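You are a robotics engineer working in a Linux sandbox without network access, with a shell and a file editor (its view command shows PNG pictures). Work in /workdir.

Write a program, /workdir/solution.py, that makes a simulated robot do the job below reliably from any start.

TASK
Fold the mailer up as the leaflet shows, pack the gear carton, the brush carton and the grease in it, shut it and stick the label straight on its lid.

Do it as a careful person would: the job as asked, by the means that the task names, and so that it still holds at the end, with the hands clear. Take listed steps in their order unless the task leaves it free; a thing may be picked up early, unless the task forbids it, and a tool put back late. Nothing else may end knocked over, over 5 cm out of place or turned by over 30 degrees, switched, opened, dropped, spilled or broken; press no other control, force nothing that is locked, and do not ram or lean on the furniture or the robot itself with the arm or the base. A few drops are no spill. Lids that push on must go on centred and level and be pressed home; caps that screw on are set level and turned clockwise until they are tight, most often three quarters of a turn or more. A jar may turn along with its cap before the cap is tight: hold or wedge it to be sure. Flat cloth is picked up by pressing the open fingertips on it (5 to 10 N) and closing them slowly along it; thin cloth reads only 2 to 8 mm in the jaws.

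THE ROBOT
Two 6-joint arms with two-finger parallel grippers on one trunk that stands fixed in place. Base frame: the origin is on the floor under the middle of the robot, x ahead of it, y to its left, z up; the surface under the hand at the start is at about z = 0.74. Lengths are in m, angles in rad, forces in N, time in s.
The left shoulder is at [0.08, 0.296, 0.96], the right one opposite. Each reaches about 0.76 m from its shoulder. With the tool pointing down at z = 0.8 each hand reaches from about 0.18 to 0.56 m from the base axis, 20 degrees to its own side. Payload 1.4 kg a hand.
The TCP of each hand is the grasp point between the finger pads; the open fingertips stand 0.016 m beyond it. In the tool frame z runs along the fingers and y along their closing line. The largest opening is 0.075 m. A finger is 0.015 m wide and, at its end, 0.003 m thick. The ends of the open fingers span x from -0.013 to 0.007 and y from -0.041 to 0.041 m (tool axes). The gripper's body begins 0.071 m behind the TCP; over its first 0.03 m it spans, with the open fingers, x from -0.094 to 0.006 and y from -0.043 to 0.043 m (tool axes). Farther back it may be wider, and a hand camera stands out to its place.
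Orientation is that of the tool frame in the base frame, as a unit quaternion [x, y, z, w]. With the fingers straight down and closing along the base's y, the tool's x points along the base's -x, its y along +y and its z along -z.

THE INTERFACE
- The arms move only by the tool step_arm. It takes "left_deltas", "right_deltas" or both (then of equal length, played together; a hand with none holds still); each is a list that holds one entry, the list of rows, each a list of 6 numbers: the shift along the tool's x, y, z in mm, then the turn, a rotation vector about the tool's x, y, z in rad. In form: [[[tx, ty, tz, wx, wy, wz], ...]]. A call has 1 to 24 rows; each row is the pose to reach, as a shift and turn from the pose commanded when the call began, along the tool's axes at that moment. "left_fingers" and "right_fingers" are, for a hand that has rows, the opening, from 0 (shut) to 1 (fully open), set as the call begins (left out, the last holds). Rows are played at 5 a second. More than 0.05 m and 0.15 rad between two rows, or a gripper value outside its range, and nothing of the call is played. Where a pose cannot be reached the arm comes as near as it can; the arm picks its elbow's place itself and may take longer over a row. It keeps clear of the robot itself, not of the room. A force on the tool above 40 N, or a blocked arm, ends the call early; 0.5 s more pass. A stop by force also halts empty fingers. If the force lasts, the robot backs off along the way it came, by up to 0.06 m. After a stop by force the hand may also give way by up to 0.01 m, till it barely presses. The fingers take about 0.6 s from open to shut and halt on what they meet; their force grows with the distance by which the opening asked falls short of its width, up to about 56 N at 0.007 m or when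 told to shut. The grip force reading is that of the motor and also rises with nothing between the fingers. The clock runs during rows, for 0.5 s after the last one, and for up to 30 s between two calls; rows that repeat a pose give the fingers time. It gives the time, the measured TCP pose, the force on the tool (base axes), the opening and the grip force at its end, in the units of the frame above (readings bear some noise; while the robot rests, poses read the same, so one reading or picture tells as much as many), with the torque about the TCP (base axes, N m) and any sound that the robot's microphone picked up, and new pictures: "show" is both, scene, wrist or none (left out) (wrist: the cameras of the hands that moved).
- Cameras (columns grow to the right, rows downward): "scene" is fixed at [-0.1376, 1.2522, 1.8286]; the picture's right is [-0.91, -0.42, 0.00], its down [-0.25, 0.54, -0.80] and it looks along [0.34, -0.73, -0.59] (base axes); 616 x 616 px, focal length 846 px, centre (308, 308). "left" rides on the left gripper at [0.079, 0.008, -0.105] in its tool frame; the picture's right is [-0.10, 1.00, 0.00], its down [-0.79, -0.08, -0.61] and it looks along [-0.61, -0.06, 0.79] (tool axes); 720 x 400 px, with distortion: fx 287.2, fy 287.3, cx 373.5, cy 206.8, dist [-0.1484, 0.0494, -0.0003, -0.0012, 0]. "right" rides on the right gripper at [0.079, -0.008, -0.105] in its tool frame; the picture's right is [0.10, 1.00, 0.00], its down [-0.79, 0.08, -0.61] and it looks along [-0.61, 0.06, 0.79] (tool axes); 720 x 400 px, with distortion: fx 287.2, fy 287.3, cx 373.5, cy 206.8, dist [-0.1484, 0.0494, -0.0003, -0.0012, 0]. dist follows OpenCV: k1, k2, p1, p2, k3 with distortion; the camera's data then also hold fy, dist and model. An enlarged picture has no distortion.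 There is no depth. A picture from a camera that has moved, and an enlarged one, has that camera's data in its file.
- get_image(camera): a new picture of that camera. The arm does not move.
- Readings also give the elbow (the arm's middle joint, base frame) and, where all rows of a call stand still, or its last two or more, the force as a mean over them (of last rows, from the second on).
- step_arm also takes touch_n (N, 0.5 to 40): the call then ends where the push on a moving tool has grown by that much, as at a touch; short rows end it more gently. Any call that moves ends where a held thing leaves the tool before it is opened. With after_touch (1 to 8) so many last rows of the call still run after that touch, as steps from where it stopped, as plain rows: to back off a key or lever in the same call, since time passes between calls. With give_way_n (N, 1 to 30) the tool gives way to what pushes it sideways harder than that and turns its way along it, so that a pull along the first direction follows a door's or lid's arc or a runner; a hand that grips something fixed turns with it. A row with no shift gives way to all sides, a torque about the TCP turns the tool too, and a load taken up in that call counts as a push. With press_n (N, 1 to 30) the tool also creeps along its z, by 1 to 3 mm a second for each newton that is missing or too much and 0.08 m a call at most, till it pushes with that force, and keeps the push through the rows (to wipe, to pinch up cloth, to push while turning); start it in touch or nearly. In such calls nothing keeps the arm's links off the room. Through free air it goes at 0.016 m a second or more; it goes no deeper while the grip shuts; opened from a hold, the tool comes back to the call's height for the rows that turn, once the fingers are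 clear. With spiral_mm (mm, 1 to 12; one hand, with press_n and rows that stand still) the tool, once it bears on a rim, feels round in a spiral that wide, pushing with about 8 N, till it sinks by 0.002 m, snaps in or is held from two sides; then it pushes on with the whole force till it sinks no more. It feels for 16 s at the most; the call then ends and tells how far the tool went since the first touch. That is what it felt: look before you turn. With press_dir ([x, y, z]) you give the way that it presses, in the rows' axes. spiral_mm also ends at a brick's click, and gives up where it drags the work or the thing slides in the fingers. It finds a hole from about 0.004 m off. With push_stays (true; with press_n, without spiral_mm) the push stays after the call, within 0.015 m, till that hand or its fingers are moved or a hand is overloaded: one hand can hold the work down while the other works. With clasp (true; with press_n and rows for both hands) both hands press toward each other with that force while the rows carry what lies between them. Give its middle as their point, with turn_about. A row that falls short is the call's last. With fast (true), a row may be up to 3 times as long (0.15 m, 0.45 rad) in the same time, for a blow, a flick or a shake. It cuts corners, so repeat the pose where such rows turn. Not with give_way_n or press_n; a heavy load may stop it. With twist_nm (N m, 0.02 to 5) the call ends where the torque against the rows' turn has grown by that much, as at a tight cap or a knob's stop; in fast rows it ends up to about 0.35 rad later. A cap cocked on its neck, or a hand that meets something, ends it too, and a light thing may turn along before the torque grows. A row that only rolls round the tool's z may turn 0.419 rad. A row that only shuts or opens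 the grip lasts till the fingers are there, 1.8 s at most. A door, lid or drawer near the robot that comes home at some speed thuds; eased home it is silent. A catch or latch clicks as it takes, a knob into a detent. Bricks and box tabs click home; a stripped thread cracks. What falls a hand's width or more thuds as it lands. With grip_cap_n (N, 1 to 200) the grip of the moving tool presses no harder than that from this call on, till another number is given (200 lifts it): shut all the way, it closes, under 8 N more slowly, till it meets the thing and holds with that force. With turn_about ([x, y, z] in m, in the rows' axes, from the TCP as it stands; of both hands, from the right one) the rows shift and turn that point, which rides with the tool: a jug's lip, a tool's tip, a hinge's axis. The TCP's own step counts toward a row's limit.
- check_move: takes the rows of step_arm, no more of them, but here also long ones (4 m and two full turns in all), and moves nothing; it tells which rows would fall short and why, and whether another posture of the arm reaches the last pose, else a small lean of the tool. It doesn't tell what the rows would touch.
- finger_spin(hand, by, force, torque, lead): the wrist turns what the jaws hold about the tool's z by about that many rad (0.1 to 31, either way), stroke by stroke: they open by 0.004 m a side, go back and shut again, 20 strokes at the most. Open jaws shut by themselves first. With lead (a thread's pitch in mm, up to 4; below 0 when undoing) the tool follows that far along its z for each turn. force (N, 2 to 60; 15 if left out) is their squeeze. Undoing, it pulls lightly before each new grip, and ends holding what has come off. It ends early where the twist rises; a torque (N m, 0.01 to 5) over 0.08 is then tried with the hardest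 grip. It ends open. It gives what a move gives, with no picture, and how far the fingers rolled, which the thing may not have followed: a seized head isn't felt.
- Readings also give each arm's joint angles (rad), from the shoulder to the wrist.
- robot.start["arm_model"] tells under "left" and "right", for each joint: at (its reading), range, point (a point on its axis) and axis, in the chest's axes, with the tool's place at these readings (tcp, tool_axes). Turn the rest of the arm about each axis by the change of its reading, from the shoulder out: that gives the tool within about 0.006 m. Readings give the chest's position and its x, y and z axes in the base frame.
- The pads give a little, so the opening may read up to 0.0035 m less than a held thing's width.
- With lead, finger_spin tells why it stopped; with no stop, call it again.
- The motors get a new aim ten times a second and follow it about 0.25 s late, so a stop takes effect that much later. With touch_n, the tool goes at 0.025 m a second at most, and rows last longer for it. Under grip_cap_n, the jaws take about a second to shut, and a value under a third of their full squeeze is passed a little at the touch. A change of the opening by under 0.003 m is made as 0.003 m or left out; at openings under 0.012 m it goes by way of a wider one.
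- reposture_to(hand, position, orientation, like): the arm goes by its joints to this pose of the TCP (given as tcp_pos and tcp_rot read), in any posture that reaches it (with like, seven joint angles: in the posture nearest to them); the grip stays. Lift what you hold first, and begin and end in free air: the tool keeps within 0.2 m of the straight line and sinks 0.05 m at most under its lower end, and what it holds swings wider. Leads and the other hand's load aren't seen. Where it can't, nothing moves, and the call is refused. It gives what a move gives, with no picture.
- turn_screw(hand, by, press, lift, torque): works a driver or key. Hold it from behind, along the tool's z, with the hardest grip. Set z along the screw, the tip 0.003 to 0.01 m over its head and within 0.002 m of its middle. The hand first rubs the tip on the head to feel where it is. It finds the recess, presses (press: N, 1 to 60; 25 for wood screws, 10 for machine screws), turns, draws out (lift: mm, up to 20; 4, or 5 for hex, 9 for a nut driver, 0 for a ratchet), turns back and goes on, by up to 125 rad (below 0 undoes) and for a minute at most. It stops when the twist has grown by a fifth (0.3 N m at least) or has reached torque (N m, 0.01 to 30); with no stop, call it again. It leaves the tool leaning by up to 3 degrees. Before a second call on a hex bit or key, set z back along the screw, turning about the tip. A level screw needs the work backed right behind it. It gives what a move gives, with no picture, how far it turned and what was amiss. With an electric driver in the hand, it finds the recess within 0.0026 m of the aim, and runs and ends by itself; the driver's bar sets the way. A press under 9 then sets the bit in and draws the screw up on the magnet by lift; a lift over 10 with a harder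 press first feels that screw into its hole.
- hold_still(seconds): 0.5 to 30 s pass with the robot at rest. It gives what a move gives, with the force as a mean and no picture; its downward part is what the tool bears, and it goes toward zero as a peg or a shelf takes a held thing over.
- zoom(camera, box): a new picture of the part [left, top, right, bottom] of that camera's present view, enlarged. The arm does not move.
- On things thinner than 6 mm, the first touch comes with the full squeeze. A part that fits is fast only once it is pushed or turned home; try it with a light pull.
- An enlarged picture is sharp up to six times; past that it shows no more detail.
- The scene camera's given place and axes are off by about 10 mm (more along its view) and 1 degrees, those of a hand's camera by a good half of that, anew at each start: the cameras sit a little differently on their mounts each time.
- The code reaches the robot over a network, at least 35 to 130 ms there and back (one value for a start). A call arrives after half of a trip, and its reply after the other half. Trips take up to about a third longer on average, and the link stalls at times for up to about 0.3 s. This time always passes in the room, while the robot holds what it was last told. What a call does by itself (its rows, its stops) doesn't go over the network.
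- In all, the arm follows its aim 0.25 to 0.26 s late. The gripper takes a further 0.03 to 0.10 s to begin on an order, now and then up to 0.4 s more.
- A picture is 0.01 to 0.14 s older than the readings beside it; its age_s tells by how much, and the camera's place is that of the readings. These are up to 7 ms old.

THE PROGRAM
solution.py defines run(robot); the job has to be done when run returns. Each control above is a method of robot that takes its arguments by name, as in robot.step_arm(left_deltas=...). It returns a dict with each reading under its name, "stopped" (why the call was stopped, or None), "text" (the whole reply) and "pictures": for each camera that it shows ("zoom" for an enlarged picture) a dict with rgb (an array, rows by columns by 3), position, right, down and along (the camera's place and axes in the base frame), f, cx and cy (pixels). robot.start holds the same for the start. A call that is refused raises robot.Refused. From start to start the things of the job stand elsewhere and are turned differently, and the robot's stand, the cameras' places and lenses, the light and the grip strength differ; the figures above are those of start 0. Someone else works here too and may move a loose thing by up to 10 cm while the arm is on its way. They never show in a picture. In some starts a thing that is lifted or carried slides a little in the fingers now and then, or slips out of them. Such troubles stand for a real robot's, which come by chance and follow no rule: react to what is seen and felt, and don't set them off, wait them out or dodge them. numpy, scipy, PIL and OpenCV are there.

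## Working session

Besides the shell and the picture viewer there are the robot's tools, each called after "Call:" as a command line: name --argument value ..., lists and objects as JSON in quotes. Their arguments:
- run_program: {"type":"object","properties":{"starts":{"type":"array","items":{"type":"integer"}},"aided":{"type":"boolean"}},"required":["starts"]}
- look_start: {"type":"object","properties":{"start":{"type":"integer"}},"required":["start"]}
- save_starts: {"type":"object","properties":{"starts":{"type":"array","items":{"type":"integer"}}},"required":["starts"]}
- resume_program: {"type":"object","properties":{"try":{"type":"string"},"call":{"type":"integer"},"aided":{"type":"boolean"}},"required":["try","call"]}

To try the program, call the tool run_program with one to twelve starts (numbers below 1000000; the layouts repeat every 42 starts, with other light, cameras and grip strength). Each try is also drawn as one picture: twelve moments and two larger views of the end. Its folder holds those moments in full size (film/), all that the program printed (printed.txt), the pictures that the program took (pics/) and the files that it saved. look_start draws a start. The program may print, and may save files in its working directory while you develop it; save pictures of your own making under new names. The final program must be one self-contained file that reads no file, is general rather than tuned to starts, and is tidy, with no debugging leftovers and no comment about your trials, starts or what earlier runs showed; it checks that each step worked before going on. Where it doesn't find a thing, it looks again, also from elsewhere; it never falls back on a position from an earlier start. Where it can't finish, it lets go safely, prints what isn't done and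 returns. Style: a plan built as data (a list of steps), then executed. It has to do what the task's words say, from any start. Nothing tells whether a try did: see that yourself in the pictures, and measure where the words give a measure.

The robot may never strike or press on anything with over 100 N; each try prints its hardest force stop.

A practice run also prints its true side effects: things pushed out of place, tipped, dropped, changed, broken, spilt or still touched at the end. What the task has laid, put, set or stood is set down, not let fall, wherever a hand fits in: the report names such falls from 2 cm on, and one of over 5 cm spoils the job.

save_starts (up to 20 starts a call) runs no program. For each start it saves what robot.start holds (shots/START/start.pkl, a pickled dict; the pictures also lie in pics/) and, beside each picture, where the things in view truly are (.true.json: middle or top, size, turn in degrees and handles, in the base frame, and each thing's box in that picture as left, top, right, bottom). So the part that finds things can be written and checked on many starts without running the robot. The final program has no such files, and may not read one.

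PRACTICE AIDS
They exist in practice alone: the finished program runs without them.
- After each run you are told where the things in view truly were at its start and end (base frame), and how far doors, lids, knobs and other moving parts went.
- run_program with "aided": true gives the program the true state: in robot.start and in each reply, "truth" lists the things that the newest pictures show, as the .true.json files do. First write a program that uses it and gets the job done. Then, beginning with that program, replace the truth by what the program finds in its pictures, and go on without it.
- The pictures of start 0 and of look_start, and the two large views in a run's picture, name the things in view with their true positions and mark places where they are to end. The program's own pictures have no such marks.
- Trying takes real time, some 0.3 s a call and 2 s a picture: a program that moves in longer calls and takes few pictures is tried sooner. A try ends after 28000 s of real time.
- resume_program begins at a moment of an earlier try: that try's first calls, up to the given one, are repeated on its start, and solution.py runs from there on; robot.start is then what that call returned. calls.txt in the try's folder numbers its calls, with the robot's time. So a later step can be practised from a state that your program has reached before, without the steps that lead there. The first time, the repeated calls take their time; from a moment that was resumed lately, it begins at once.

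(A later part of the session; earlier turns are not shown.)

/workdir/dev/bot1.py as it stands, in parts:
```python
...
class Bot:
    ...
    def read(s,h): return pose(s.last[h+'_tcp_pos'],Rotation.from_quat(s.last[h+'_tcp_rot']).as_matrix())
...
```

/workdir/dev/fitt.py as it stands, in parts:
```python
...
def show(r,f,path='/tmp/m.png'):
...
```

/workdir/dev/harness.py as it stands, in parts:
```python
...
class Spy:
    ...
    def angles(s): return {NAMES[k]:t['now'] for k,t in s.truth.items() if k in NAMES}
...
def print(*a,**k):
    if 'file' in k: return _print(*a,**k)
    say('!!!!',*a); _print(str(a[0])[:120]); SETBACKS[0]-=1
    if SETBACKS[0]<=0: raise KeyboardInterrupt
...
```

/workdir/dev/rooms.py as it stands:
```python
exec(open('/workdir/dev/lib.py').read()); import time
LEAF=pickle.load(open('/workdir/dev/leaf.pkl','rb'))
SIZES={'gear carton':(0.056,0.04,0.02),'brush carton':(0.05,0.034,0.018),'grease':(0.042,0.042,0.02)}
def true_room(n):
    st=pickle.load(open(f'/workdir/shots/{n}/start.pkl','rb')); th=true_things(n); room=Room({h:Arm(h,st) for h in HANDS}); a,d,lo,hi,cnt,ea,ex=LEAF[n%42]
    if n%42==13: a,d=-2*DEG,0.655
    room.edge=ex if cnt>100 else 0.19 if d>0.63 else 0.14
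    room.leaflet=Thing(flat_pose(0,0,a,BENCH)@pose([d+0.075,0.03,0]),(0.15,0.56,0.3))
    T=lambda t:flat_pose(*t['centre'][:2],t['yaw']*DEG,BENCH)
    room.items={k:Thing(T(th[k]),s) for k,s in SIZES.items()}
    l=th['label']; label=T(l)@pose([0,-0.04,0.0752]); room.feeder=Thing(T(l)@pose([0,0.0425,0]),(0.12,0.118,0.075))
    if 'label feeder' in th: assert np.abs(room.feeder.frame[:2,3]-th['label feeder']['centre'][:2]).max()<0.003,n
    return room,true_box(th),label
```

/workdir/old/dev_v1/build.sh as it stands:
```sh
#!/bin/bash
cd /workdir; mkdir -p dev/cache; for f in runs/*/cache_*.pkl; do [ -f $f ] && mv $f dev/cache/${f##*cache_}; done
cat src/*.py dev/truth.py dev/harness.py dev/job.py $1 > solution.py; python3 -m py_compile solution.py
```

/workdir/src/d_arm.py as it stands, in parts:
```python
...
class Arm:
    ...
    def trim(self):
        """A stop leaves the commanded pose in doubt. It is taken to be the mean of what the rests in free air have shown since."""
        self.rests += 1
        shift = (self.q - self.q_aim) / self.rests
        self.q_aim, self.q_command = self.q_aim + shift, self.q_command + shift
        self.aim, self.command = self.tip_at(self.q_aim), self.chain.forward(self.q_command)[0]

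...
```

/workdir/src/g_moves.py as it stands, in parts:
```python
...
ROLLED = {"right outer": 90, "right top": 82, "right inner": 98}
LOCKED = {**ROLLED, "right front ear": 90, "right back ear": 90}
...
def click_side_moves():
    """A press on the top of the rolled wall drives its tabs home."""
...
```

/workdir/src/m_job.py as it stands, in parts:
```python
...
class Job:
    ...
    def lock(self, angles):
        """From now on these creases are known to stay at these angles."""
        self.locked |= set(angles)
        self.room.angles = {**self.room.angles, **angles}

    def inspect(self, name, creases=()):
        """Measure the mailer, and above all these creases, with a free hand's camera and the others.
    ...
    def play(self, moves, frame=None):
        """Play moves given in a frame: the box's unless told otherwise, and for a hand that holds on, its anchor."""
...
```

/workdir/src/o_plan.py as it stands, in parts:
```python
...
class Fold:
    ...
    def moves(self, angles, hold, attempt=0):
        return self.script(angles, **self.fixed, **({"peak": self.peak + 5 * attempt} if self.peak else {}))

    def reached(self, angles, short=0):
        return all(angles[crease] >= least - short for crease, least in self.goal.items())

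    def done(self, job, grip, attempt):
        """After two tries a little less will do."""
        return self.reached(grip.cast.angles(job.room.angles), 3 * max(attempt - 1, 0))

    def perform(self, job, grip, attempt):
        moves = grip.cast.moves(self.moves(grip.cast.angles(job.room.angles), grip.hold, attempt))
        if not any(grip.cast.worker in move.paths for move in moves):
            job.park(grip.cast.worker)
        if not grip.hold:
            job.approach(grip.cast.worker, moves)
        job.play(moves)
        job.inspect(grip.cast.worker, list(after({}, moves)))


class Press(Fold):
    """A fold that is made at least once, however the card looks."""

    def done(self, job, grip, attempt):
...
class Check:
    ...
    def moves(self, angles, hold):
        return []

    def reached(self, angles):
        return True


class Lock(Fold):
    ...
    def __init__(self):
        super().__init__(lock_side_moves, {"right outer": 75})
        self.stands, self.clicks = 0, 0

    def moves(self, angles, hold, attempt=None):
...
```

```bash
cd /workdir; ls runs/092_start47 | head -20; sed -n 410,418p runs/092_start47/calls.txt | cut -c1-700; sed -n 376,384p runs/092_start47/calls.txt | cut -c1-700; cat dev/build.sh; wc -l dev/*.py
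```

```text
calls.txt
ck_121.pkl
ck_156.pkl
ck_185.pkl
ck_209.pkl
ck_244.pkl
ck_285.pkl
ck_337.pkl
ck_566.pkl
ck_629.pkl
ck_668.pkl
ck_69.pkl
ck_701.pkl
ck_714.pkl
ck_748.pkl
ck_760.pkl
film
film.png
log.txt
pics
410 879.1 s step_arm
411 880.7 s step_arm
412 882.0 s step_arm
413 883.3 s step_arm
414 884.6 s step_arm
415 886.2 s step_arm
416 888.3 s step_arm
417 892.7 s step_arm
418 892.9 s get_image
376 826.7 s step_arm
377 827.8 s step_arm
378 828.8 s step_arm
379 830.2 s step_arm
380 831.6 s step_arm
381 832.6 s step_arm
382 833.7 s step_arm
383 834.7 s step_arm
384 838.3 s step_arm
#!/bin/bash
# usage: dev/build.sh ['python settings'] [file]
cd /workdir; for f in runs/*/cache_*.pkl; do [ -f $f ] && mv $f dev/cache/${f##*cache_}; done
cat src/*.py dev/truth.py dev/harness.py $2 > solution.py; echo "$1" >> solution.py; python3 -m py_compile solution.py
    30 dev/base0.py
    38 dev/bot1.py
    23 dev/coll.py
    30 dev/data.py
    47 dev/dry.py
    13 dev/e1.py
    60 dev/e1_old.py
    25 dev/e2.py
    39 dev/e3.py
    40 dev/e4.py
    17 dev/e_tilt.py
    22 dev/feas.py
    46 dev/fitt.py
    18 dev/geo.py
   176 dev/harness.py
    58 dev/job.py
    37 dev/k0.py
   109 dev/kin.py
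    17 dev/lay.py
     6 dev/lib.py
    26 dev/lib0.py
    14 dev/mont.py
    13 dev/outl.py
    24 dev/rect.py
    13 dev/rooms.py
    10 dev/survey.py
    13 dev/t1.py
    11 dev/t10.py
    17 dev/t12.py
    14 dev/t13.py
    25 dev/t14.py
     8 dev/t15.py
    20 dev/t16.py
    16 dev/t17.py
    17 dev/t18.py
    16 dev/t19.py
    24 dev/t2.py
    39 dev/t20.py
    10 dev/t21.py
    31 dev/t22.py
    18 dev/t23.py
    84 dev/t3.py
    33 dev/t30.py
    11 dev/t31.py
    20 dev/t32.py
    10 dev/t33.py
    10 dev/t4.py
     7 dev/t40.py
    17 dev/t41.py
     8 dev/t42.py
    14 dev/t5.py
     8 dev/t50.py
    10 dev/t51.py
    15 dev/t6.py
    20 dev/t7.py
    16 dev/t8.py
    15 dev/t9.py
    17 dev/tops.py
    26 dev/truth.py
    96 dev/vis0.py
    17 dev/x_label.py
    10 dev/x_lock.py
     7 dev/x_lock2.py
    13 dev/x_oldtuck.py
    11 dev/x_tuck.py
  1725 total
```

```bash
cd /workdir; cat dev/harness.py; cat dev/dry.py
```

```text
import sys,types,time,io,traceback,hashlib
SINGLES=['FLOOR_PIN','FLAP_PIN','WALL_PINCH','TUCK_PINCH','BACKSTOP','CLASP','NO_PUSH','NO_LOAD']
def _singles(): return {**{n:globals()[n] for n in SINGLES},'B0':BRIDGES[0],'B1':BRIDGES[1]}
class Pk(pickle.Pickler):
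    def persistent_id(s,o):
        if isinstance(o,Spy): return 'spy'
        if isinstance(o,(type,types.FunctionType)) and globals().get(o.__name__) is o: return 'g:'+o.__name__
        for n,v in s.singles.items():
            if v is o: return n
class Upk(pickle.Unpickler):
    def persistent_load(s,k): return globals().get('SPY') if k=='spy' else globals()[k[2:]] if k[:2]=='g:' else _singles()[k]
def dump(o,path):
    with open(path,'wb') as f: p=Pk(f); p.singles=_singles(); p.dump(o)
def load(path): return Upk(open(path,'rb')).load()
def say(*a):
    with open('log.txt','a') as f: print(*a,file=f)
def short(k): return ''.join(w[0] for w in k.split()) if ' ' in k else k
def fmt(v,d=0): return '['+' '.join(f'{x:.{d}f}' for x in v)+']'
class Spy:
    def __init__(s,robot,n=0):
        s._r=robot; s.n=n; s.start=robot.start; s.Refused=robot.Refused; s.truth={}; s.pics=0; s.seen(robot.start)
    def seen(s,r):
        s.now={t['name']:t for t in r.get('truth',[])}; s.truth.update(s.now); s.t=r.get('t',getattr(s,'t',0))
    def __getattr__(s,name):
        def call(**kw):
            if time.time()-T0>REAL_LIMIT: raise KeyboardInterrupt
            r=getattr(s._r,name)(**kw); s.n+=1; s.seen(r); s.pics+=name in('zoom','get_image')
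            if r.get('stopped'): say('   !!',s.n,r['stopped'][:90])
            for line in r['text'].split('\n'):
                if 'sound' in line or 'heard' in line or 'click' in line or 'thud' in line or 'reach' in line: say('   >>',s.n,line[:120])
            return r
        return call
    def angles(s): return {NAMES[k]:t['now'] for k,t in s.truth.items() if k in NAMES}
def tbox(job,th=None):
    th=SPY.truth if th is None else th
    if 'mailer' not in th: return None
    keep={n:t for n,t in SPY.now.items() if n=='mailer' or NAMES.get(n) in('front','back','left outer','right outer')}
    T=true_box(keep) if len(keep)>=3 and 'mailer' in keep else flat_pose(*th['mailer']['centre'][:2],th['mailer']['yaw']*DEG,0.7414)
    T=getattr(job,'gauge',np.eye(4))@T; T[2,3]=BENCH+CARD/2; return T
def pos(T): return fmt([T[0,3]*1e3,T[1,3]*1e3,wrap(heading(T)+np.pi/2)/DEG])
def off(A,B): D=inverse(A)@B; return fmt(np.r_[D[:2,3]*1e3,heading(D)/DEG],1)
def wrap_method(cls,name,before=None,after=None):
    old=getattr(cls,name)
    def new(s,*a,**k):
        if before: before(s,*a,**k)
        r=old(s,*a,**k)
        if after: after(s,r,*a,**k)
        return r
    setattr(cls,name,new)
wrap_method(Arm,'trim',before=lambda a:(a.rests<3 or np.abs(a.q-a.q_aim).max()>0.012) and say('   trim',a.name,a.rests,fmt((a.q-a.q_aim)*1e3)))
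def tag_view(rig,view,*a,**k): view.call=SPY.n; view.truth=dict(SPY.now)
wrap_method(Rig,'look',after=tag_view); wrap_method(Rig,'zoom',after=tag_view)
EXPECT={}
def angle_text(a,ref=None):
    return ' '.join(f'{short(k)}={v:.0f}' for k,v in a.items() if abs(v-EXPECT.get(k,0))>1.5)
def log_verify(job,name,move,tip,push):
    if 'DRY' in globals(): return
    a=job.rig.arms[name]; B=job.room.box; t=''
    if SPY.now:
        now={NAMES[k]:v['now'] for k,v in SPY.now.items() if k in NAMES}; t=angle_text(now); EXPECT.update({k:v for k,v in now.items() if abs(v-EXPECT.get(k,0))>1.5})
        if 'mailer' in SPY.now: t+=' box'+off(B,tbox(job))+(f" tilt {SPY.now['mailer'].get('tilt')}" if SPY.now['mailer'].get('tilt') else '')
    say('     .',SPY.n,name[0].upper(),fmt(apply(inverse(B),a.tip[:3,3])*1e3+[0,0,1.4]),'m'+fmt(B[:3,:3].T@(a.aim-a.tip)[:3,3]*1e3),'F'+fmt(B[:3,:3].T@a.force),f'w{a.width*1e3:.1f}',t)
wrap_method(Job,'verify',before=log_verify)
def record(job,kind,views,**more):
    if 'DRY' in globals(): return
    rec=dict(kind=kind,n=SPY.n,views=[dict(call=v.call,camera=v.camera,frame=v.frame,truth=v.truth) for v in views],box=job.room.box,angles=dict(job.room.angles),
        balls={h:job.pilot.bulk(h)[0] for h in HANDS},tips={h:a.tip for h,a in job.rig.arms.items()},widths={h:a.width for h,a in job.rig.arms.items()},
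        tbox=tbox(job),tangles=SPY.angles(),gauge=getattr(job,'gauge',None),holders=job.holders,phase=PHASE[0],items={k:v.frame for k,v in job.room.items.items()},label=job.room.label,**more)
    with open('records.pkl','ab') as f: pickle.dump(rec,f)
PHASE=['']
_measure=Job.measure
class FakeFit:
    def unseen(s,c): return []
def measure(job,sightings,creases=()):
    if 'DRY' in globals(): return FakeFit()
    views=[s.view for s in sightings]
    record(job,'measure',views,creases=list(creases),locked=set(job.locked),vballs=[s.balls for s in sightings],doubts=[s.doubt for s in sightings]); before=job.room.box
    t0=time.process_time(); fit=_measure(job,sightings,creases); text=f'{time.process_time()-t0:.1f}s '
    text+=f'sc {fit.score:.0f} ag {fit.agreement:.2f} '+''.join(f'?{short(k)} ' for k in fit.unseen(creases)) if fit else 'UNSOUND '
    if SPY.truth:
        ta=SPY.angles(); text+='err'+off(tbox(job),job.room.box)+' '+' '.join(f'{short(k)}={v:.0f}({ta[k]:.0f})' for k,v in job.room.angles.items() if k in ta and (abs(v-ta[k])>4 or k in creases))
    else: text+=' '.join(f'{short(k)}={v:.0f}' for k,v in job.room.angles.items() if k in creases)
    say('   measure',[v.call for v in views],pos(job.room.box),'moved'+off(before,job.room.box),text)
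    return fit
Job.measure=measure
def log_locate(job,r,item):
    t=SPY.truth.get(item); say('   located',item,item in job.packed,t and hasattr(job,'gauge') and fmt(apply(inverse(tbox(job)),apply(job.gauge,t['centre']))*1e3),t and t.get('tilt'))
wrap_method(Job,'locate',after=log_locate)
_sol=Stick.seen_on_lid
def sol(job):
    r=_sol(job); say('   on lid',None if r is None else off(np.eye(4),r),SPY.n); return r
Stick.seen_on_lid=staticmethod(sol)
def describe(grip): return f"{grip.cast.worker[0].upper()}{grip.cast.side:+d} {type(grip.hold).__name__ if grip.hold else '-'}"
def log_route(f,r):
    say(f'   route {time.process_time()-f.t0:.1f}s from',pos(f.job.room.box))
    for ph,st in list(zip(f.plan,f.stops))[:ROUTE_LINES[0]]: say('       ',ph.title[:30].ljust(30),describe(st.grip),pos(st.box),f'{st.rehearsal.margins(f.job.room,st.box[None])[0]*1e3:.0f}',[describe(l.grip)+f' {len(l.boxes)}' for l in st.legs] or '')
    ROUTE_LINES[0]=3
ROUTE_LINES=[20]
wrap_method(Foreman,'route',before=lambda f:setattr(f,'t0',time.process_time()),after=log_route)
def checkpoint(f):
    title=f.plan[0].title
    if title!=PHASE[0]:
        PHASE[0]=title; say(f'## {title} | call {SPY.n} t {SPY.t:.0f} pics {SPY.pics} cpu {time.process_time():.0f} real {time.time()-T0:.0f}')
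        if STOP_AT and title.startswith(STOP_AT): raise KeyboardInterrupt
        if 'DRY' not in globals() and SAVE:
            for st in f.stops:
                for r in [st.rehearsal]+[l.rehearsal for l in st.legs]: r.fields={}
            rp=f.job.rig.reply; f.job.rig.reply=None; dump((f.job,f.stops,len(f.plan),SPY.n,SPY.truth),f'ck_{SPY.n}.pkl'); f.job.rig.reply=rp
wrap_method(Foreman,'arrive',before=checkpoint)
wrap_method(Job,'take',before=lambda j,g:g!=j.grip and g.hold and say('  take',describe(g),SPY.n))
wrap_method(Job,'carry',before=lambda j,l:say('  carry to',pos(l.boxes[-1]),SPY.n))
wrap_method(Job,'set_aside',before=lambda j,n,*a:say('  set aside',n,SPY.n),after=lambda j,r,n,*a:say('  put at',pos(j.room.items[n].frame)))
wrap_method(Job,'feel',after=lambda j,r,*a:say('   felt',fmt(r[:3,3]*1e3,1),SPY.n))
_jf=Arm.joints_for
def jf(s,tip,near):
    q,m=_jf(s,tip,near)
    if m<0.03: say('   reach',s.name,round(m,3),fmt(q,2),'near',fmt(near,2),'ideal',fmt(s.linkage.joints(tip[None])[0],2),'err',fmt(s.errors[:6],2))
    return q,m
Arm.joints_for=jf
wrap_method(Job,'let_go',before=lambda j:say('  let go',SPY.n))
def log_notice(j,r,name,view):
    t=view.truth.get(name); T=j.room.label@pose([0,0.04,0]) if name=='label' and r else j.room.items[name].frame if r else None
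    say('   notice',name,view.call,r and pos(T),off(j.gauge@flat_pose(*t['centre'][:2],t['yaw']*DEG),T) if r and t and hasattr(j,'gauge') else '')
wrap_method(Job,'notice',after=log_notice)
for c_ in(Fold,Pack,Stick): wrap_method(c_,'perform',before=lambda s,j,g,a:say('  do',getattr(getattr(s,'script',None),'__name__',getattr(s,'item','label')),getattr(s,'fixed','') or '',describe(g),'try',a,SPY.n))
_print=print
def print(*a,**k):
    if 'file' in k: return _print(*a,**k)
    say('!!!!',*a); _print(str(a[0])[:120]); SETBACKS[0]-=1
    if SETBACKS[0]<=0: raise KeyboardInterrupt
_get_ready=get_ready
def get_ready(job):
    if RESUME: return
    key=hashlib.md5(np.array(SPY.start['pictures']['scene']['position']).tobytes()).hexdigest()[:8]+'.pkl' if CACHE else ''
    if CACHE and os.path.exists('/workdir/dev/cache/'+key):
        old=load('/workdir/dev/cache/'+key)
        for h,a in job.rig.arms.items(): a.mount=old.rig.arms[h].mount; a.set_errors(old.rig.arms[h].errors); a.resync()
        job.survey.__dict__.update({**old.survey.__dict__,'arms':job.rig.arms}); job.room.__dict__.update({**old.room.__dict__,'arms':job.rig.arms})
        job.pilot.ceiling=BENCH+0.06
        for h in HANDS: job.park(h)
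        job.pilot.ceiling=BENCH; job.look('scene')
    else:
        _get_ready(job)
        if CACHE: rp=job.rig.reply; job.rig.reply=None; dump(job,'cache_'+key); job.rig.reply=rp
    if SPY.truth: job.gauge=job.room.box@inverse(true_box(SPY.truth)); say('gauge',off(true_box(SPY.truth),job.room.box))
    r=job.room; say('edge',round(r.edge,3),'leaflet',pos(r.leaflet.frame),r.leaflet.size.round(2),'pinch',label_pinch_for(r))
_run=run; _Job=Job; _Foreman=Foreman; RESUME=None; STOP_AT=None; SAVE=True; CK=None
def find_ck(st):
    import glob
    for f in sorted(glob.glob('/workdir/runs/*/ck_*.pkl'),reverse=True):
        n=f.split('ck_')[1][:-4]; c=os.path.dirname(f)+'/calls.txt'
        t=[float(l.split()[1]) for l in open(c) if l.split()[0]==n] if os.path.exists(c) else []
        if t and abs(t[0]-st['t'])<0.11:
            r=load(f); job=r[0]; say('resumed',f)
            for s in('left','right'):
                if s+' outer' in job.locked: job.locked|={s+' front ear',s+' back ear'}; job.room.angles={**job.room.angles,s+' front ear':90,s+' back ear':90}
            return r
    raise Exception('no checkpoint at t=%s'%st['t'])
def run(robot):
    global SPY,T0,RESUME
    SPY=Spy(robot); T0=time.time()
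    if robot.start['t']>0:
        job,stops,count,SPY.n,truth=RESUME=find_ck(robot.start); SPY.truth={**truth,**SPY.truth}; job.rig.reply=robot.start
        for a in job.rig.arms.values(): a.set_errors(a.errors); a.rests=getattr(a,'rests',np.inf)
        job.packing_cast=getattr(job,'packing_cast',None)
        for r in [r for st in stops for r in [st.rehearsal]+[l.rehearsal for l in st.legs]]: r.shots=[s if len(s)==5 else (s[0],{n:NO_PUSH for n in s[0]})+tuple(s[1:]) for s in r.shots]
        for h,a in job.rig.arms.items(): assert np.abs(a.read[:3,3]-robot.start[h+'_tcp_pos']).max()<0.002 or 'text' in robot.start,'wrong call'
        _Job.__new__=staticmethod(lambda cls,*a:job); _Job.__init__=lambda s,r:None
        def init(s,job,plan): s.job,s.plan,s.stops,s.finished=job,list(plan)[-count:],(stops if KEEP_ROUTE else []),list(plan)[:-count]
        _Foreman.__init__=init
    try: _run(SPY)
    except KeyboardInterrupt: pass
    except Exception: say(traceback.format_exc()); raise
    finally: say(f'## end call {SPY.n} t {SPY.t:.0f} pics {SPY.pics} cpu {time.process_time():.0f} real {time.time()-T0:.0f}')
KEEP_ROUTE=True; CACHE=False; REAL_LIMIT=1e9; SETBACKS=[99]
"""kinematic dry run: python3 dev/dry.py START"""
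import os,sys; os.environ['OMP_NUM_THREADS']='1'; os.environ['OPENBLAS_NUM_THREADS']='1'
N=int(sys.argv[1]); os.makedirs(f'/tmp/dry/{N}',exist_ok=True); os.chdir(f'/tmp/dry/{N}')
if os.path.exists('log.txt'): os.remove('log.txt')
exec(open('/workdir/dev/rooms.py').read())
exec(compile(open('/workdir/dev/harness.py').read(),'harness','exec'))
ROOM,BLANK,LABEL=true_room(N)
class Fake:
    class Refused(Exception): pass
    def __init__(s,n):
        s.start=pickle.load(open(f'/workdir/shots/{n}/start.pkl','rb'))
        s.r={k:v for k,v in s.start.items() if k!='pictures'}; s.r['text']=''; s.r['pictures']={}; s.r['stopped']=None
        s.arms={h:Arm(h,s.start) for h in HANDS}; s.T={h:a.read for h,a in s.arms.items()}; s.q={h:a.q for h,a in s.arms.items()}
    def step_arm(s,**k):
        for h in s.T:
            if h+'_deltas' in k:
                rows=np.array(k[h+'_deltas'][0]); assert len(rows)<=24; T0=s.T[h]
                for d in rows:
                    T=T0@nudge(d*[1e-3,1e-3,1e-3,1,1,1]); e=twist(inverse(s.T[h])@T)
                    assert np.linalg.norm(e[:3])<0.05 and np.linalg.norm(e[3:])<0.15,e
                    s.T[h]=T; s.q[h],m=s.arms[h].chain.solve(T,s.q[h])
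                    if m<0.02: say('   joint margin',h,m)
                a=JOB.rig.arms[h]; T=a.chain.forward(a.q_aim)[0]
                s.r[h+'_tcp_pos']=T[:3,3].tolist(); s.r[h+'_tcp_rot']=Rotation.from_matrix(T[:3,:3]).as_quat().tolist(); s.r[h+'_joint angles']=np.insert(a.q_aim,2,0).tolist()
                if h+'_fingers' in k: s.r[h+'_gripper_width']=k[h+'_fingers']*0.075
        s.r['t']+=len(rows)*0.2+0.6
        return dict(s.r)
    def hold_still(s,seconds): s.r['t']+=seconds; return dict(s.r)
    def get_image(s,camera): return dict(text='',pictures={camera:s.start['pictures'][camera]})
    def zoom(s,camera,box): return dict(text='',pictures={'zoom':s.start['pictures'][camera]})
DRY=1
def _get_ready(job):
    global JOB; JOB=job; r=job.room; r.box=BLANK; r.edge,r.leaflet,r.items,r.feeder,r.label=ROOM.edge,ROOM.leaflet,dict(ROOM.items),ROOM.feeder,LABEL
    for h in HANDS: job.park(h)
Job.notice=lambda j,n,v:not(n=='label' and j.rig.arms[LABELLER].tip[2,3]>0.88 and np.linalg.norm((j.rig.arms[LABELLER].tip-j.room.label)[:2,3])<0.08 and TAKEN)
TAKEN=[]; _tl=Job.play
def play(j,moves,frame=None):
    _tl(j,moves,frame)
    if frame is j.room.label: TAKEN.append(1)
    if any(m.clicks for m in moves): j.rig.clicks+=2
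Job.play=play
Job.verify=lambda *a:None; Job.feel=lambda *a:np.eye(4); Job.sightings=lambda j,*v:[]
def cp(job,item): job.look_at(PACKER,apply(job.room.box,BOX_INSIDE[::23]),0.2,0.3); job.packed.add(item)
Job.locate=cp
Stick.seen_on_lid=staticmethod(lambda j:np.eye(4) if TAKEN else None)
if len(sys.argv)>2: exec(sys.argv[2])
run(Fake(N))
```

```bash
cd /workdir; grep -n -B14 -A22 '^!!!!' runs/092_start93/log.txt | cut -c1-190; echo; grep -n -B10 -A16 '^!!!!' runs/092_start52/log.txt | cut -c1-190
```

```text
296-   measure [446, 447, 448] [398 -60 40] moved[1.8 -8.7 -1.3] 0.1s sc 138 ag 0.73 err[0.4 1.5 -0.1] 
297-     . 449 L [-52 -49 37] m[3 2 -0] F[1 0 -1] w2.6  box[-1.3 6.0 0.8]
298-     . 450 L [-51 -57 38] m[2 2 -1] F[1 0 -9] w2.6  box[0.6 -2.7 -0.4]
299-   trim right 2 [0 4 -1 -1 1 1]
300-   measure [452, 453, 454] [402 -55 41] moved[0.6 -1.7 -0.2] 0.2s sc 150 ag 0.75 err[-0.0 1.0 0.3] 
301-     . 455 L [-52 -55 37] m[3 2 -1] F[1 0 -1] w2.6  box[-0.2 -0.9 -0.3]
302-     . 456 L [-52 -55 37] m[3 2 -0] F[1 0 -1] w27.6  box[-0.2 -0.9 -0.3]
303-     . 457 L [-51 -54 114] m[2 1 3] F[-0 0 1] w27.6  box[-0.2 -0.9 -0.3]
304-  do gear carton  L-1 - try 0 457
305-   trim left 0 [4 6 -14 12 2 -6]
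306-     . 460 L [-313 332 76] m[0 -0 0] F[0 0 -0] w74.9  box[-0.3 -0.9 -0.1]
307-   notice gear carton 461 [449 399 114] [0.6 0.7 -179.8]
308-     . 462 L [-313 331 42] m[-0 0 -1] F[-0 -0 0] w74.9  box[-0.3 -0.9 -0.1]
309-     . 463 L [-314 331 17] m[1 -0 -10] F[1 0 -4] w74.9  box[-0.3 -0.9 -0.1]
310:!!!! Setback at 'pack the three items': the left hand came down on something
311-  let go 463
312-   measure [469, 470] [402 -54 41] moved[-0.2 0.0 0.1] 0.1s sc 229 ag 0.84 err[0.0 0.7 0.3] 
313-   trim left 1 [-0 -4 5 0 7 2]
314-   notice gear carton 472 [515 400 114] [1.3 2.1 -179.8]
315-  do gear carton  L-1 - try 0 472
316-     . 474 L [-269 383 77] m[-1 -1 -0] F[-0 -0 0] w74.9  box[-0.0 -0.7 -0.3]
317-   notice gear carton 475 [515 402 114] [0.4 0.6 -179.3]
318-     . 476 L [-270 383 42] m[-1 0 -1] F[-0 -0 -0] w74.9  box[-0.0 -0.7 -0.3]
319-     . 477 L [-271 384 7] m[-0 -0 -1] F[-0 0 -0] w74.9  box[-0.0 -0.7 -0.3]
320-     . 478 L [-272 383 4] m[1 0 2] F[-0 0 1] w55.6  box[-0.0 -0.7 -0.3]
321-     . 479 L [-273 382 38] m[1 1 3] F[-0 0 1] w55.6  box[-0.0 -0.7 -0.3]
322-   trim left 2 [-2 12 -7 6 -4 -3]
323-   measure [485, 486] [402 -54 41] moved[-0.4 0.6 -0.0] 0.1s sc 130 ag 0.86 err[-0.1 1.4 0.2] 
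324-     . 487 L [47 -5 22] m[2 1 2] F[-0 0 0] w55.6  box[0.3 -1.6 -0.1]
325-     . 488 L [45 -5 8] m[4 1 1] F[0 0 -1] w55.6  box[0.3 -1.6 -0.1]
326-     . 489 L [47 -5 7] m[2 1 2] F[1 -0 -0] w63.7  box[0.3 -2.1 0.2]
327-     . 490 L [48 -3 79] m[1 -1 2] F[-1 -0 1] w63.7 lid=3 box[0.8 -1.1 0.8]
328-   located gear carton True [45 -4 12] 0
329-  do brush carton  L-1 - try 0 493
330-     . 497 L [-209 373 75] m[0 2 2] F[-0 -0 1] w74.6  box[0.7 -1.3 0.7]
331-   notice brush carton 498 [548 348 113] [-0.6 -0.0 0.2]
332-     . 499 L [-208 371 40] m[-1 2 1] F[-1 -0 1] w74.6  box[0.7 -1.3 0.7]

284-     . 415 L [-53 -53 36] m[2 3 1] F[0 0 0] w27.6  box[0.3 -0.1 0.2]
285-     . 416 L [-52 -51 114] m[1 1 3] F[-0 0 1] w27.6  box[0.5 -0.1 -0.4]
286-  do gear carton  L-1 - try 0 416
287-   trim left 0 [2 1 0 0 3 -6]
288-     . 419 L [-242 369 76] m[-0 -0 0] F[-0 0 0] w75.0  box[0.4 -0.1 -0.3]
289-   notice gear carton 420 [543 336 121] [-1.3 -1.3 0.2]
290-     . 421 L [-244 366 41] m[1 3 1] F[-0 -0 1] w75.0  box[0.4 -0.1 -0.3]
291-     . 422 L [-243 367 6] m[-0 1 0] F[-0 0 0] w75.0  box[0.4 -0.1 -0.3]
292-     . 423 L [-243 367 5] m[0 1 2] F[-0 0 0] w55.6  box[0.4 -0.1 -0.3]
293-     . 424 L [-242 367 38] m[-1 2 4] F[-0 0 1] w55.6  box[0.4 -0.1 -0.3]
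294:!!!! Setback at 'pack the three items': the left hand finds no free way
295-  let go 425
296-     . 427 L [-242 367 21] m[-1 2 0] F[-0 0 0] w55.6  box[0.6 -0.2 0.1]
297-     . 428 L [-244 365 5] m[2 3 2] F[-0 0 -1] w55.6  box[0.6 -0.2 0.1]
298-     . 429 L [-244 366 4] m[1 3 2] F[0 1 -0] w63.6  box[0.6 -0.2 0.1]
299-     . 430 L [-243 368 65] m[-0 1 1] F[-0 0 0] w63.6  box[0.6 -0.2 0.1]
300-   trim left 1 [-6 11 -17 10 -9 0]
301-   measure [433, 434] [396 -81 37] moved[0.6 -0.7 -0.2] 0.1s sc 171 ag 0.82 err[0.3 -0.6 -0.3] 
302-  do gear carton  L-1 - try 0 434
303-     . 437 L [-243 370 76] m[-2 -1 0] F[-0 0 -0] w74.5  box[-0.0 0.5 0.2]
304-   notice gear carton 438 [540 334 121] [-2.4 -1.9 -0.3]
305-     . 439 L [-244 365 42] m[-1 -0 -1] F[-0 0 -0] w74.5  box[-0.0 0.5 0.2]
306-     . 440 L [-243 364 9] m[-2 1 -3] F[-0 0 -1] w74.5  box[-0.0 0.5 0.2]
307-     . 441 L [-243 364 5] m[-2 1 1] F[-0 -0 0] w55.5  box[-0.0 0.5 0.2]
308-     . 442 L [-244 363 40] m[-1 2 2] F[-0 0 0] w55.5  box[-0.0 0.5 0.2]
309-   trim left 2 [-2 2 -10 13 -2 -1]
310-   measure [445, 446] [396 -80 37] moved[-0.2 0.7 0.2] 0.1s sc 69 ag 0.77 err[-0.1 0.1 0.3] 
```

```bash
cd /workdir; python3 - <<'E'
import glob,re,collections
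c=collections.Counter()
for d in glob.glob('runs/08*')+glob.glob('runs/09*'):
    try: calls={l.split()[0]:l.split()[3] for l in open(d+'/calls.txt') if l[0].isdigit()}
    except Exception as e: continue
    try: L=open(d+'/log.txt').read().split('\n')
    except: continue
    for l in L:
        if l.startswith('   >>'):
            n=l.split()[1]; c[(calls.get(n),re.sub(r'[\d.]+','#',' '.join(l.split()[2:]))[:70])]+=1
for k,v in c.most_common(): print(v,k)
E
```

```text
97 ('step_arm', 'heard: click, click')
18 ('step_arm', 'right hand out of reach, approached as far as the arm can: row # (row ')
8 ('step_arm', 'left hand out of reach, approached as far as the arm can: row # (row #')
```

```bash
cd /workdir; cat /tmp/p.py; python3 - <<'E'
exec(open('/tmp/p.py').read())
import os
os.chdir('/workdir')
def rep(f,a,b):
    s=open('src/'+f).read(); assert s.count(a)==1,(f,a,s.count(a)); open('src/'+f,'w').write(s.replace(a,b))
rep('o_plan.py','''        self.stands, self.clicks = 0, 0
''','''        self.stands, self.clicks_before = 0, np.inf
''')
rep('o_plan.py','''    def done(self, job, grip, attempt):
        return set(grip.cast.angles(LOCKED)) <= job.locked

    def perform(self, job, grip, attempt):
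        self.clicks -= job.rig.clicks
        try:
            super().perform(job, grip, attempt)
            self.stands = self.stands + 1 if grip.cast.angles(job.room.angles)["right outer"] > 75 else 0
            if self.stands and self.clicks + job.rig.clicks < 2:
                job.play(grip.cast.moves(click_side_moves()))
                if self.clicks + job.rig.clicks < 2:
                    job.inspect(grip.cast.worker, list(grip.cast.angles(ROLLED)))
        finally:
            self.clicks += job.rig.clicks
        if self.stands > 4 or self.stands and self.clicks >= 2:
            job.lock(grip.cast.angles(LOCKED))
''','''    def upright(self, job, grip):
        return super().reached(grip.cast.angles(job.room.angles))

    def clicked(self, job):
        return job.rig.clicks >= self.clicks_before + 2

    def done(self, job, grip, attempt):
        if self.upright(job, grip) and (self.clicked(job) or self.stands > 4):
            job.lock(grip.cast.angles(LOCKED))
        return set(grip.cast.angles(LOCKED)) <= job.locked

    def perform(self, job, grip, attempt):
        self.clicks_before = min(self.clicks_before, job.rig.clicks)
        super().perform(job, grip, attempt)
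        self.stands = self.stands + 1 if self.upright(job, grip) else 0
        if self.stands and not self.clicked(job):
            job.play(grip.cast.moves(click_side_moves()))
            if not self.clicked(job):
                job.inspect(grip.cast.worker, list(grip.cast.angles(ROLLED)))
''')
rep('d_arm.py','''        self.rests += 1
        shift''','''        self.rests = self.rests + 1 if np.abs(self.q - self.q_aim).max() < 0.04 else 1
        shift''')
rep('d_arm.py','''        """A stop leaves the commanded pose in doubt. It is taken to be the mean of what the rests in free air have shown since."""''',
'''        """After a stop or a gross miss the commanded pose is in doubt: take the mean of what the rests in free air show."""''')
E
grep -h 'trim' runs/09[12]_start*/log.txt | grep -v 'start47' | python3 -c "
import sys,re,numpy as np
v=[(max(abs(int(x)) for x in re.search(r'\[(.*)\]',l).group(1).split()),l.strip()) for l in sys.stdin]
v.sort(reverse=True); print(len(v)); [print(x) for x in v[:40]]"
```

```text
import re
def sub(f,a,b):
    s=open(f).read(); assert s.count(a)==1,(f,a,s.count(a)); open(f,'w').write(s.replace(a,b))
def cut(f,a,z,b):
    s=open(f).read(); i=s.index(a); j=s.index(z,i+1) if z else len(s); open(f,'w').write(s[:i]+b+s[j:])
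231
(105, 'trim right 4 [-10 -67 105 -82 -17 -7]')
(87, 'trim right 5 [-25 -49 87 -58 -32 -10]')
(80, 'trim right 3 [-13 -49 80 -63 -15 -12]')
(75, 'trim right 6 [-32 -23 74 -75 -50 -2]')
(73, 'trim right 2 [-42 -20 68 -73 -53 -6]')
(64, 'trim right 7 [-24 -21 61 -64 -39 -1]')
(55, 'trim right 8 [-43 -2 45 -44 -55 -23]')
(53, 'trim right 12 [-17 -16 53 -39 -27 -17]')
(52, 'trim right 10 [-23 -15 52 -40 -31 -25]')
(49, 'trim right 9 [-24 -10 49 -40 -32 -24]')
(44, 'trim right 11 [-19 -14 44 -30 -25 -23]')
(43, 'trim right 23 [-10 -24 43 -30 -15 -7]')
(39, 'trim right 18 [-29 -30 39 -25 -26 -22]')
(35, 'trim right 22 [-5 0 20 -35 -12 5]')
(32, 'trim left inf [-2 16 -32 20 -1 -4]')
(31, 'trim right 16 [-20 -10 31 -16 -18 -22]')
(30, 'trim right 17 [-24 -0 23 -15 -30 -21]')
(30, 'trim right 14 [-18 1 30 -20 -16 -27]')
(29, 'trim right inf [-3 -16 29 -17 0 -5]')
(29, 'trim right 15 [-29 -6 28 -17 -21 -28]')
(25, 'trim right 13 [-22 5 24 -18 -24 -25]')
(25, 'trim left 2 [3 7 -25 16 4 2]')
(24, 'trim right 21 [-19 6 24 -24 -9 -23]')
(24, 'trim right 0 [12 3 -24 17 17 1]')
(23, 'trim left inf [5 -11 23 -11 2 1]')
(23, 'trim left 1 [1 3 -23 20 -8 3]')
(22, 'trim left inf [3 10 -22 9 5 1]')
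(21, 'trim right 20 [-15 10 11 -20 -21 -9]')
(20, 'trim right inf [2 -9 20 -12 -2 3]')
(20, 'trim right inf [1 -6 15 -20 -2 15]')
(20, 'trim right 10 [3 -11 20 -11 7 3]')
(20, 'trim left inf [5 -6 14 -20 -0 7]')
(20, 'trim left inf [4 -10 20 -7 4 2]')
(20, 'trim left inf [15 4 -9 8 11 20]')
(20, 'trim left 0 [4 -6 -3 5 20 2]')
(19, 'trim right 9 [-3 -7 19 -5 1 3]')
(19, 'trim right 11 [-2 -9 19 -10 3 -2]')
(19, 'trim right 1 [4 -15 19 -1 4 -4]')
(19, 'trim right 0 [8 2 -19 11 11 4]')
(18, 'trim right inf [1 9 -18 12 -4 0]')
```

```bash
cd /workdir; sed -n 1,30p src/a_math.py; (time python3 dev/dry.py 7) 2>&1 | tail -5; grep '^##\|^!!!!' /tmp/dry/7/log.txt
```

```text
import re
from collections import namedtuple
from contextlib import suppress
from copy import copy
from functools import partial
from itertools import combinations, product
from operator import attrgetter

import cv2
import numpy as np
from scipy.ndimage import minimum_filter
from scipy.spatial.transform import Rotation

MM = 1e-3
HANDS = ("left", "right")
UP = np.array([0.0, 0.0, 1.0])
BENCH = 0.74


def other_hand(name):
    return HANDS[1 - HANDS.index(name)]


# ---------------------------------------------------------------- poses

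def turn(vector):
    """Rotation matrix of a rotation vector."""
    return cv2.Rodrigues(np.asarray(vector, float))[0]



real	1m57.864s
user	1m52.710s
sys	0m4.321s
## lift the front wall | call 2 t 7 pics 0 cpu 1 real 1
## lift the back wall | call 67 t 136 pics 15 cpu 79 real 79
## raise the front wall | call 99 t 206 pics 23 cpu 81 real 81
## raise the back wall | call 140 t 278 pics 33 cpu 83 real 83
## turn in the right ears | call 166 t 330 pics 38 cpu 86 real 85
## turn in the left ears | call 200 t 399 pics 49 cpu 89 real 89
## roll and lock the left wall | call 241 t 487 pics 60 cpu 92 real 92
## roll and lock the right wall | call 277 t 550 pics 66 cpu 97 real 96
## pack the three items | call 330 t 639 pics 77 cpu 100 real 100
## turn in the lid's right wing | call 390 t 769 pics 89 cpu 106 real 106
## turn in the lid's left wing | call 430 t 850 pics 102 cpu 109 real 108
## lower the lid | call 462 t 908 pics 113 cpu 110 real 110
## tuck the flap in | call 476 t 935 pics 117 cpu 111 real 111
## press the lid home | call 506 t 992 pics 125 cpu 113 real 113
## stick the label on | call 518 t 1013 pics 129 cpu 114 real 114
## end call 584 t 1126 pics 141 cpu 117 real 117
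```

```bash
cd /workdir; ls runs | sed 's/.*start//' | sort -n | uniq | tr '\n' ' '; mkdir -p old/src_v11; cp src/* old/src_v11/; cat src/*.py > solution.py; python3 -m py_compile solution.py; python3 -m pyflakes solution.py 2>&1 | head; grep -n 'open(\|pickle\|truth' solution.py
```

```text
0 1 2 3 4 5 6 7 8 9 10 11 12 13 14 15 17 20 21 23 25 26 29 30 32 33 34 36 38 41 47 52 56 58 60 61 64 65 66 69 70 72 73 75 77 80 87 88 92 93 96 101 109 116 120 121 123 124 
python3.13: No module named pyflakes
```

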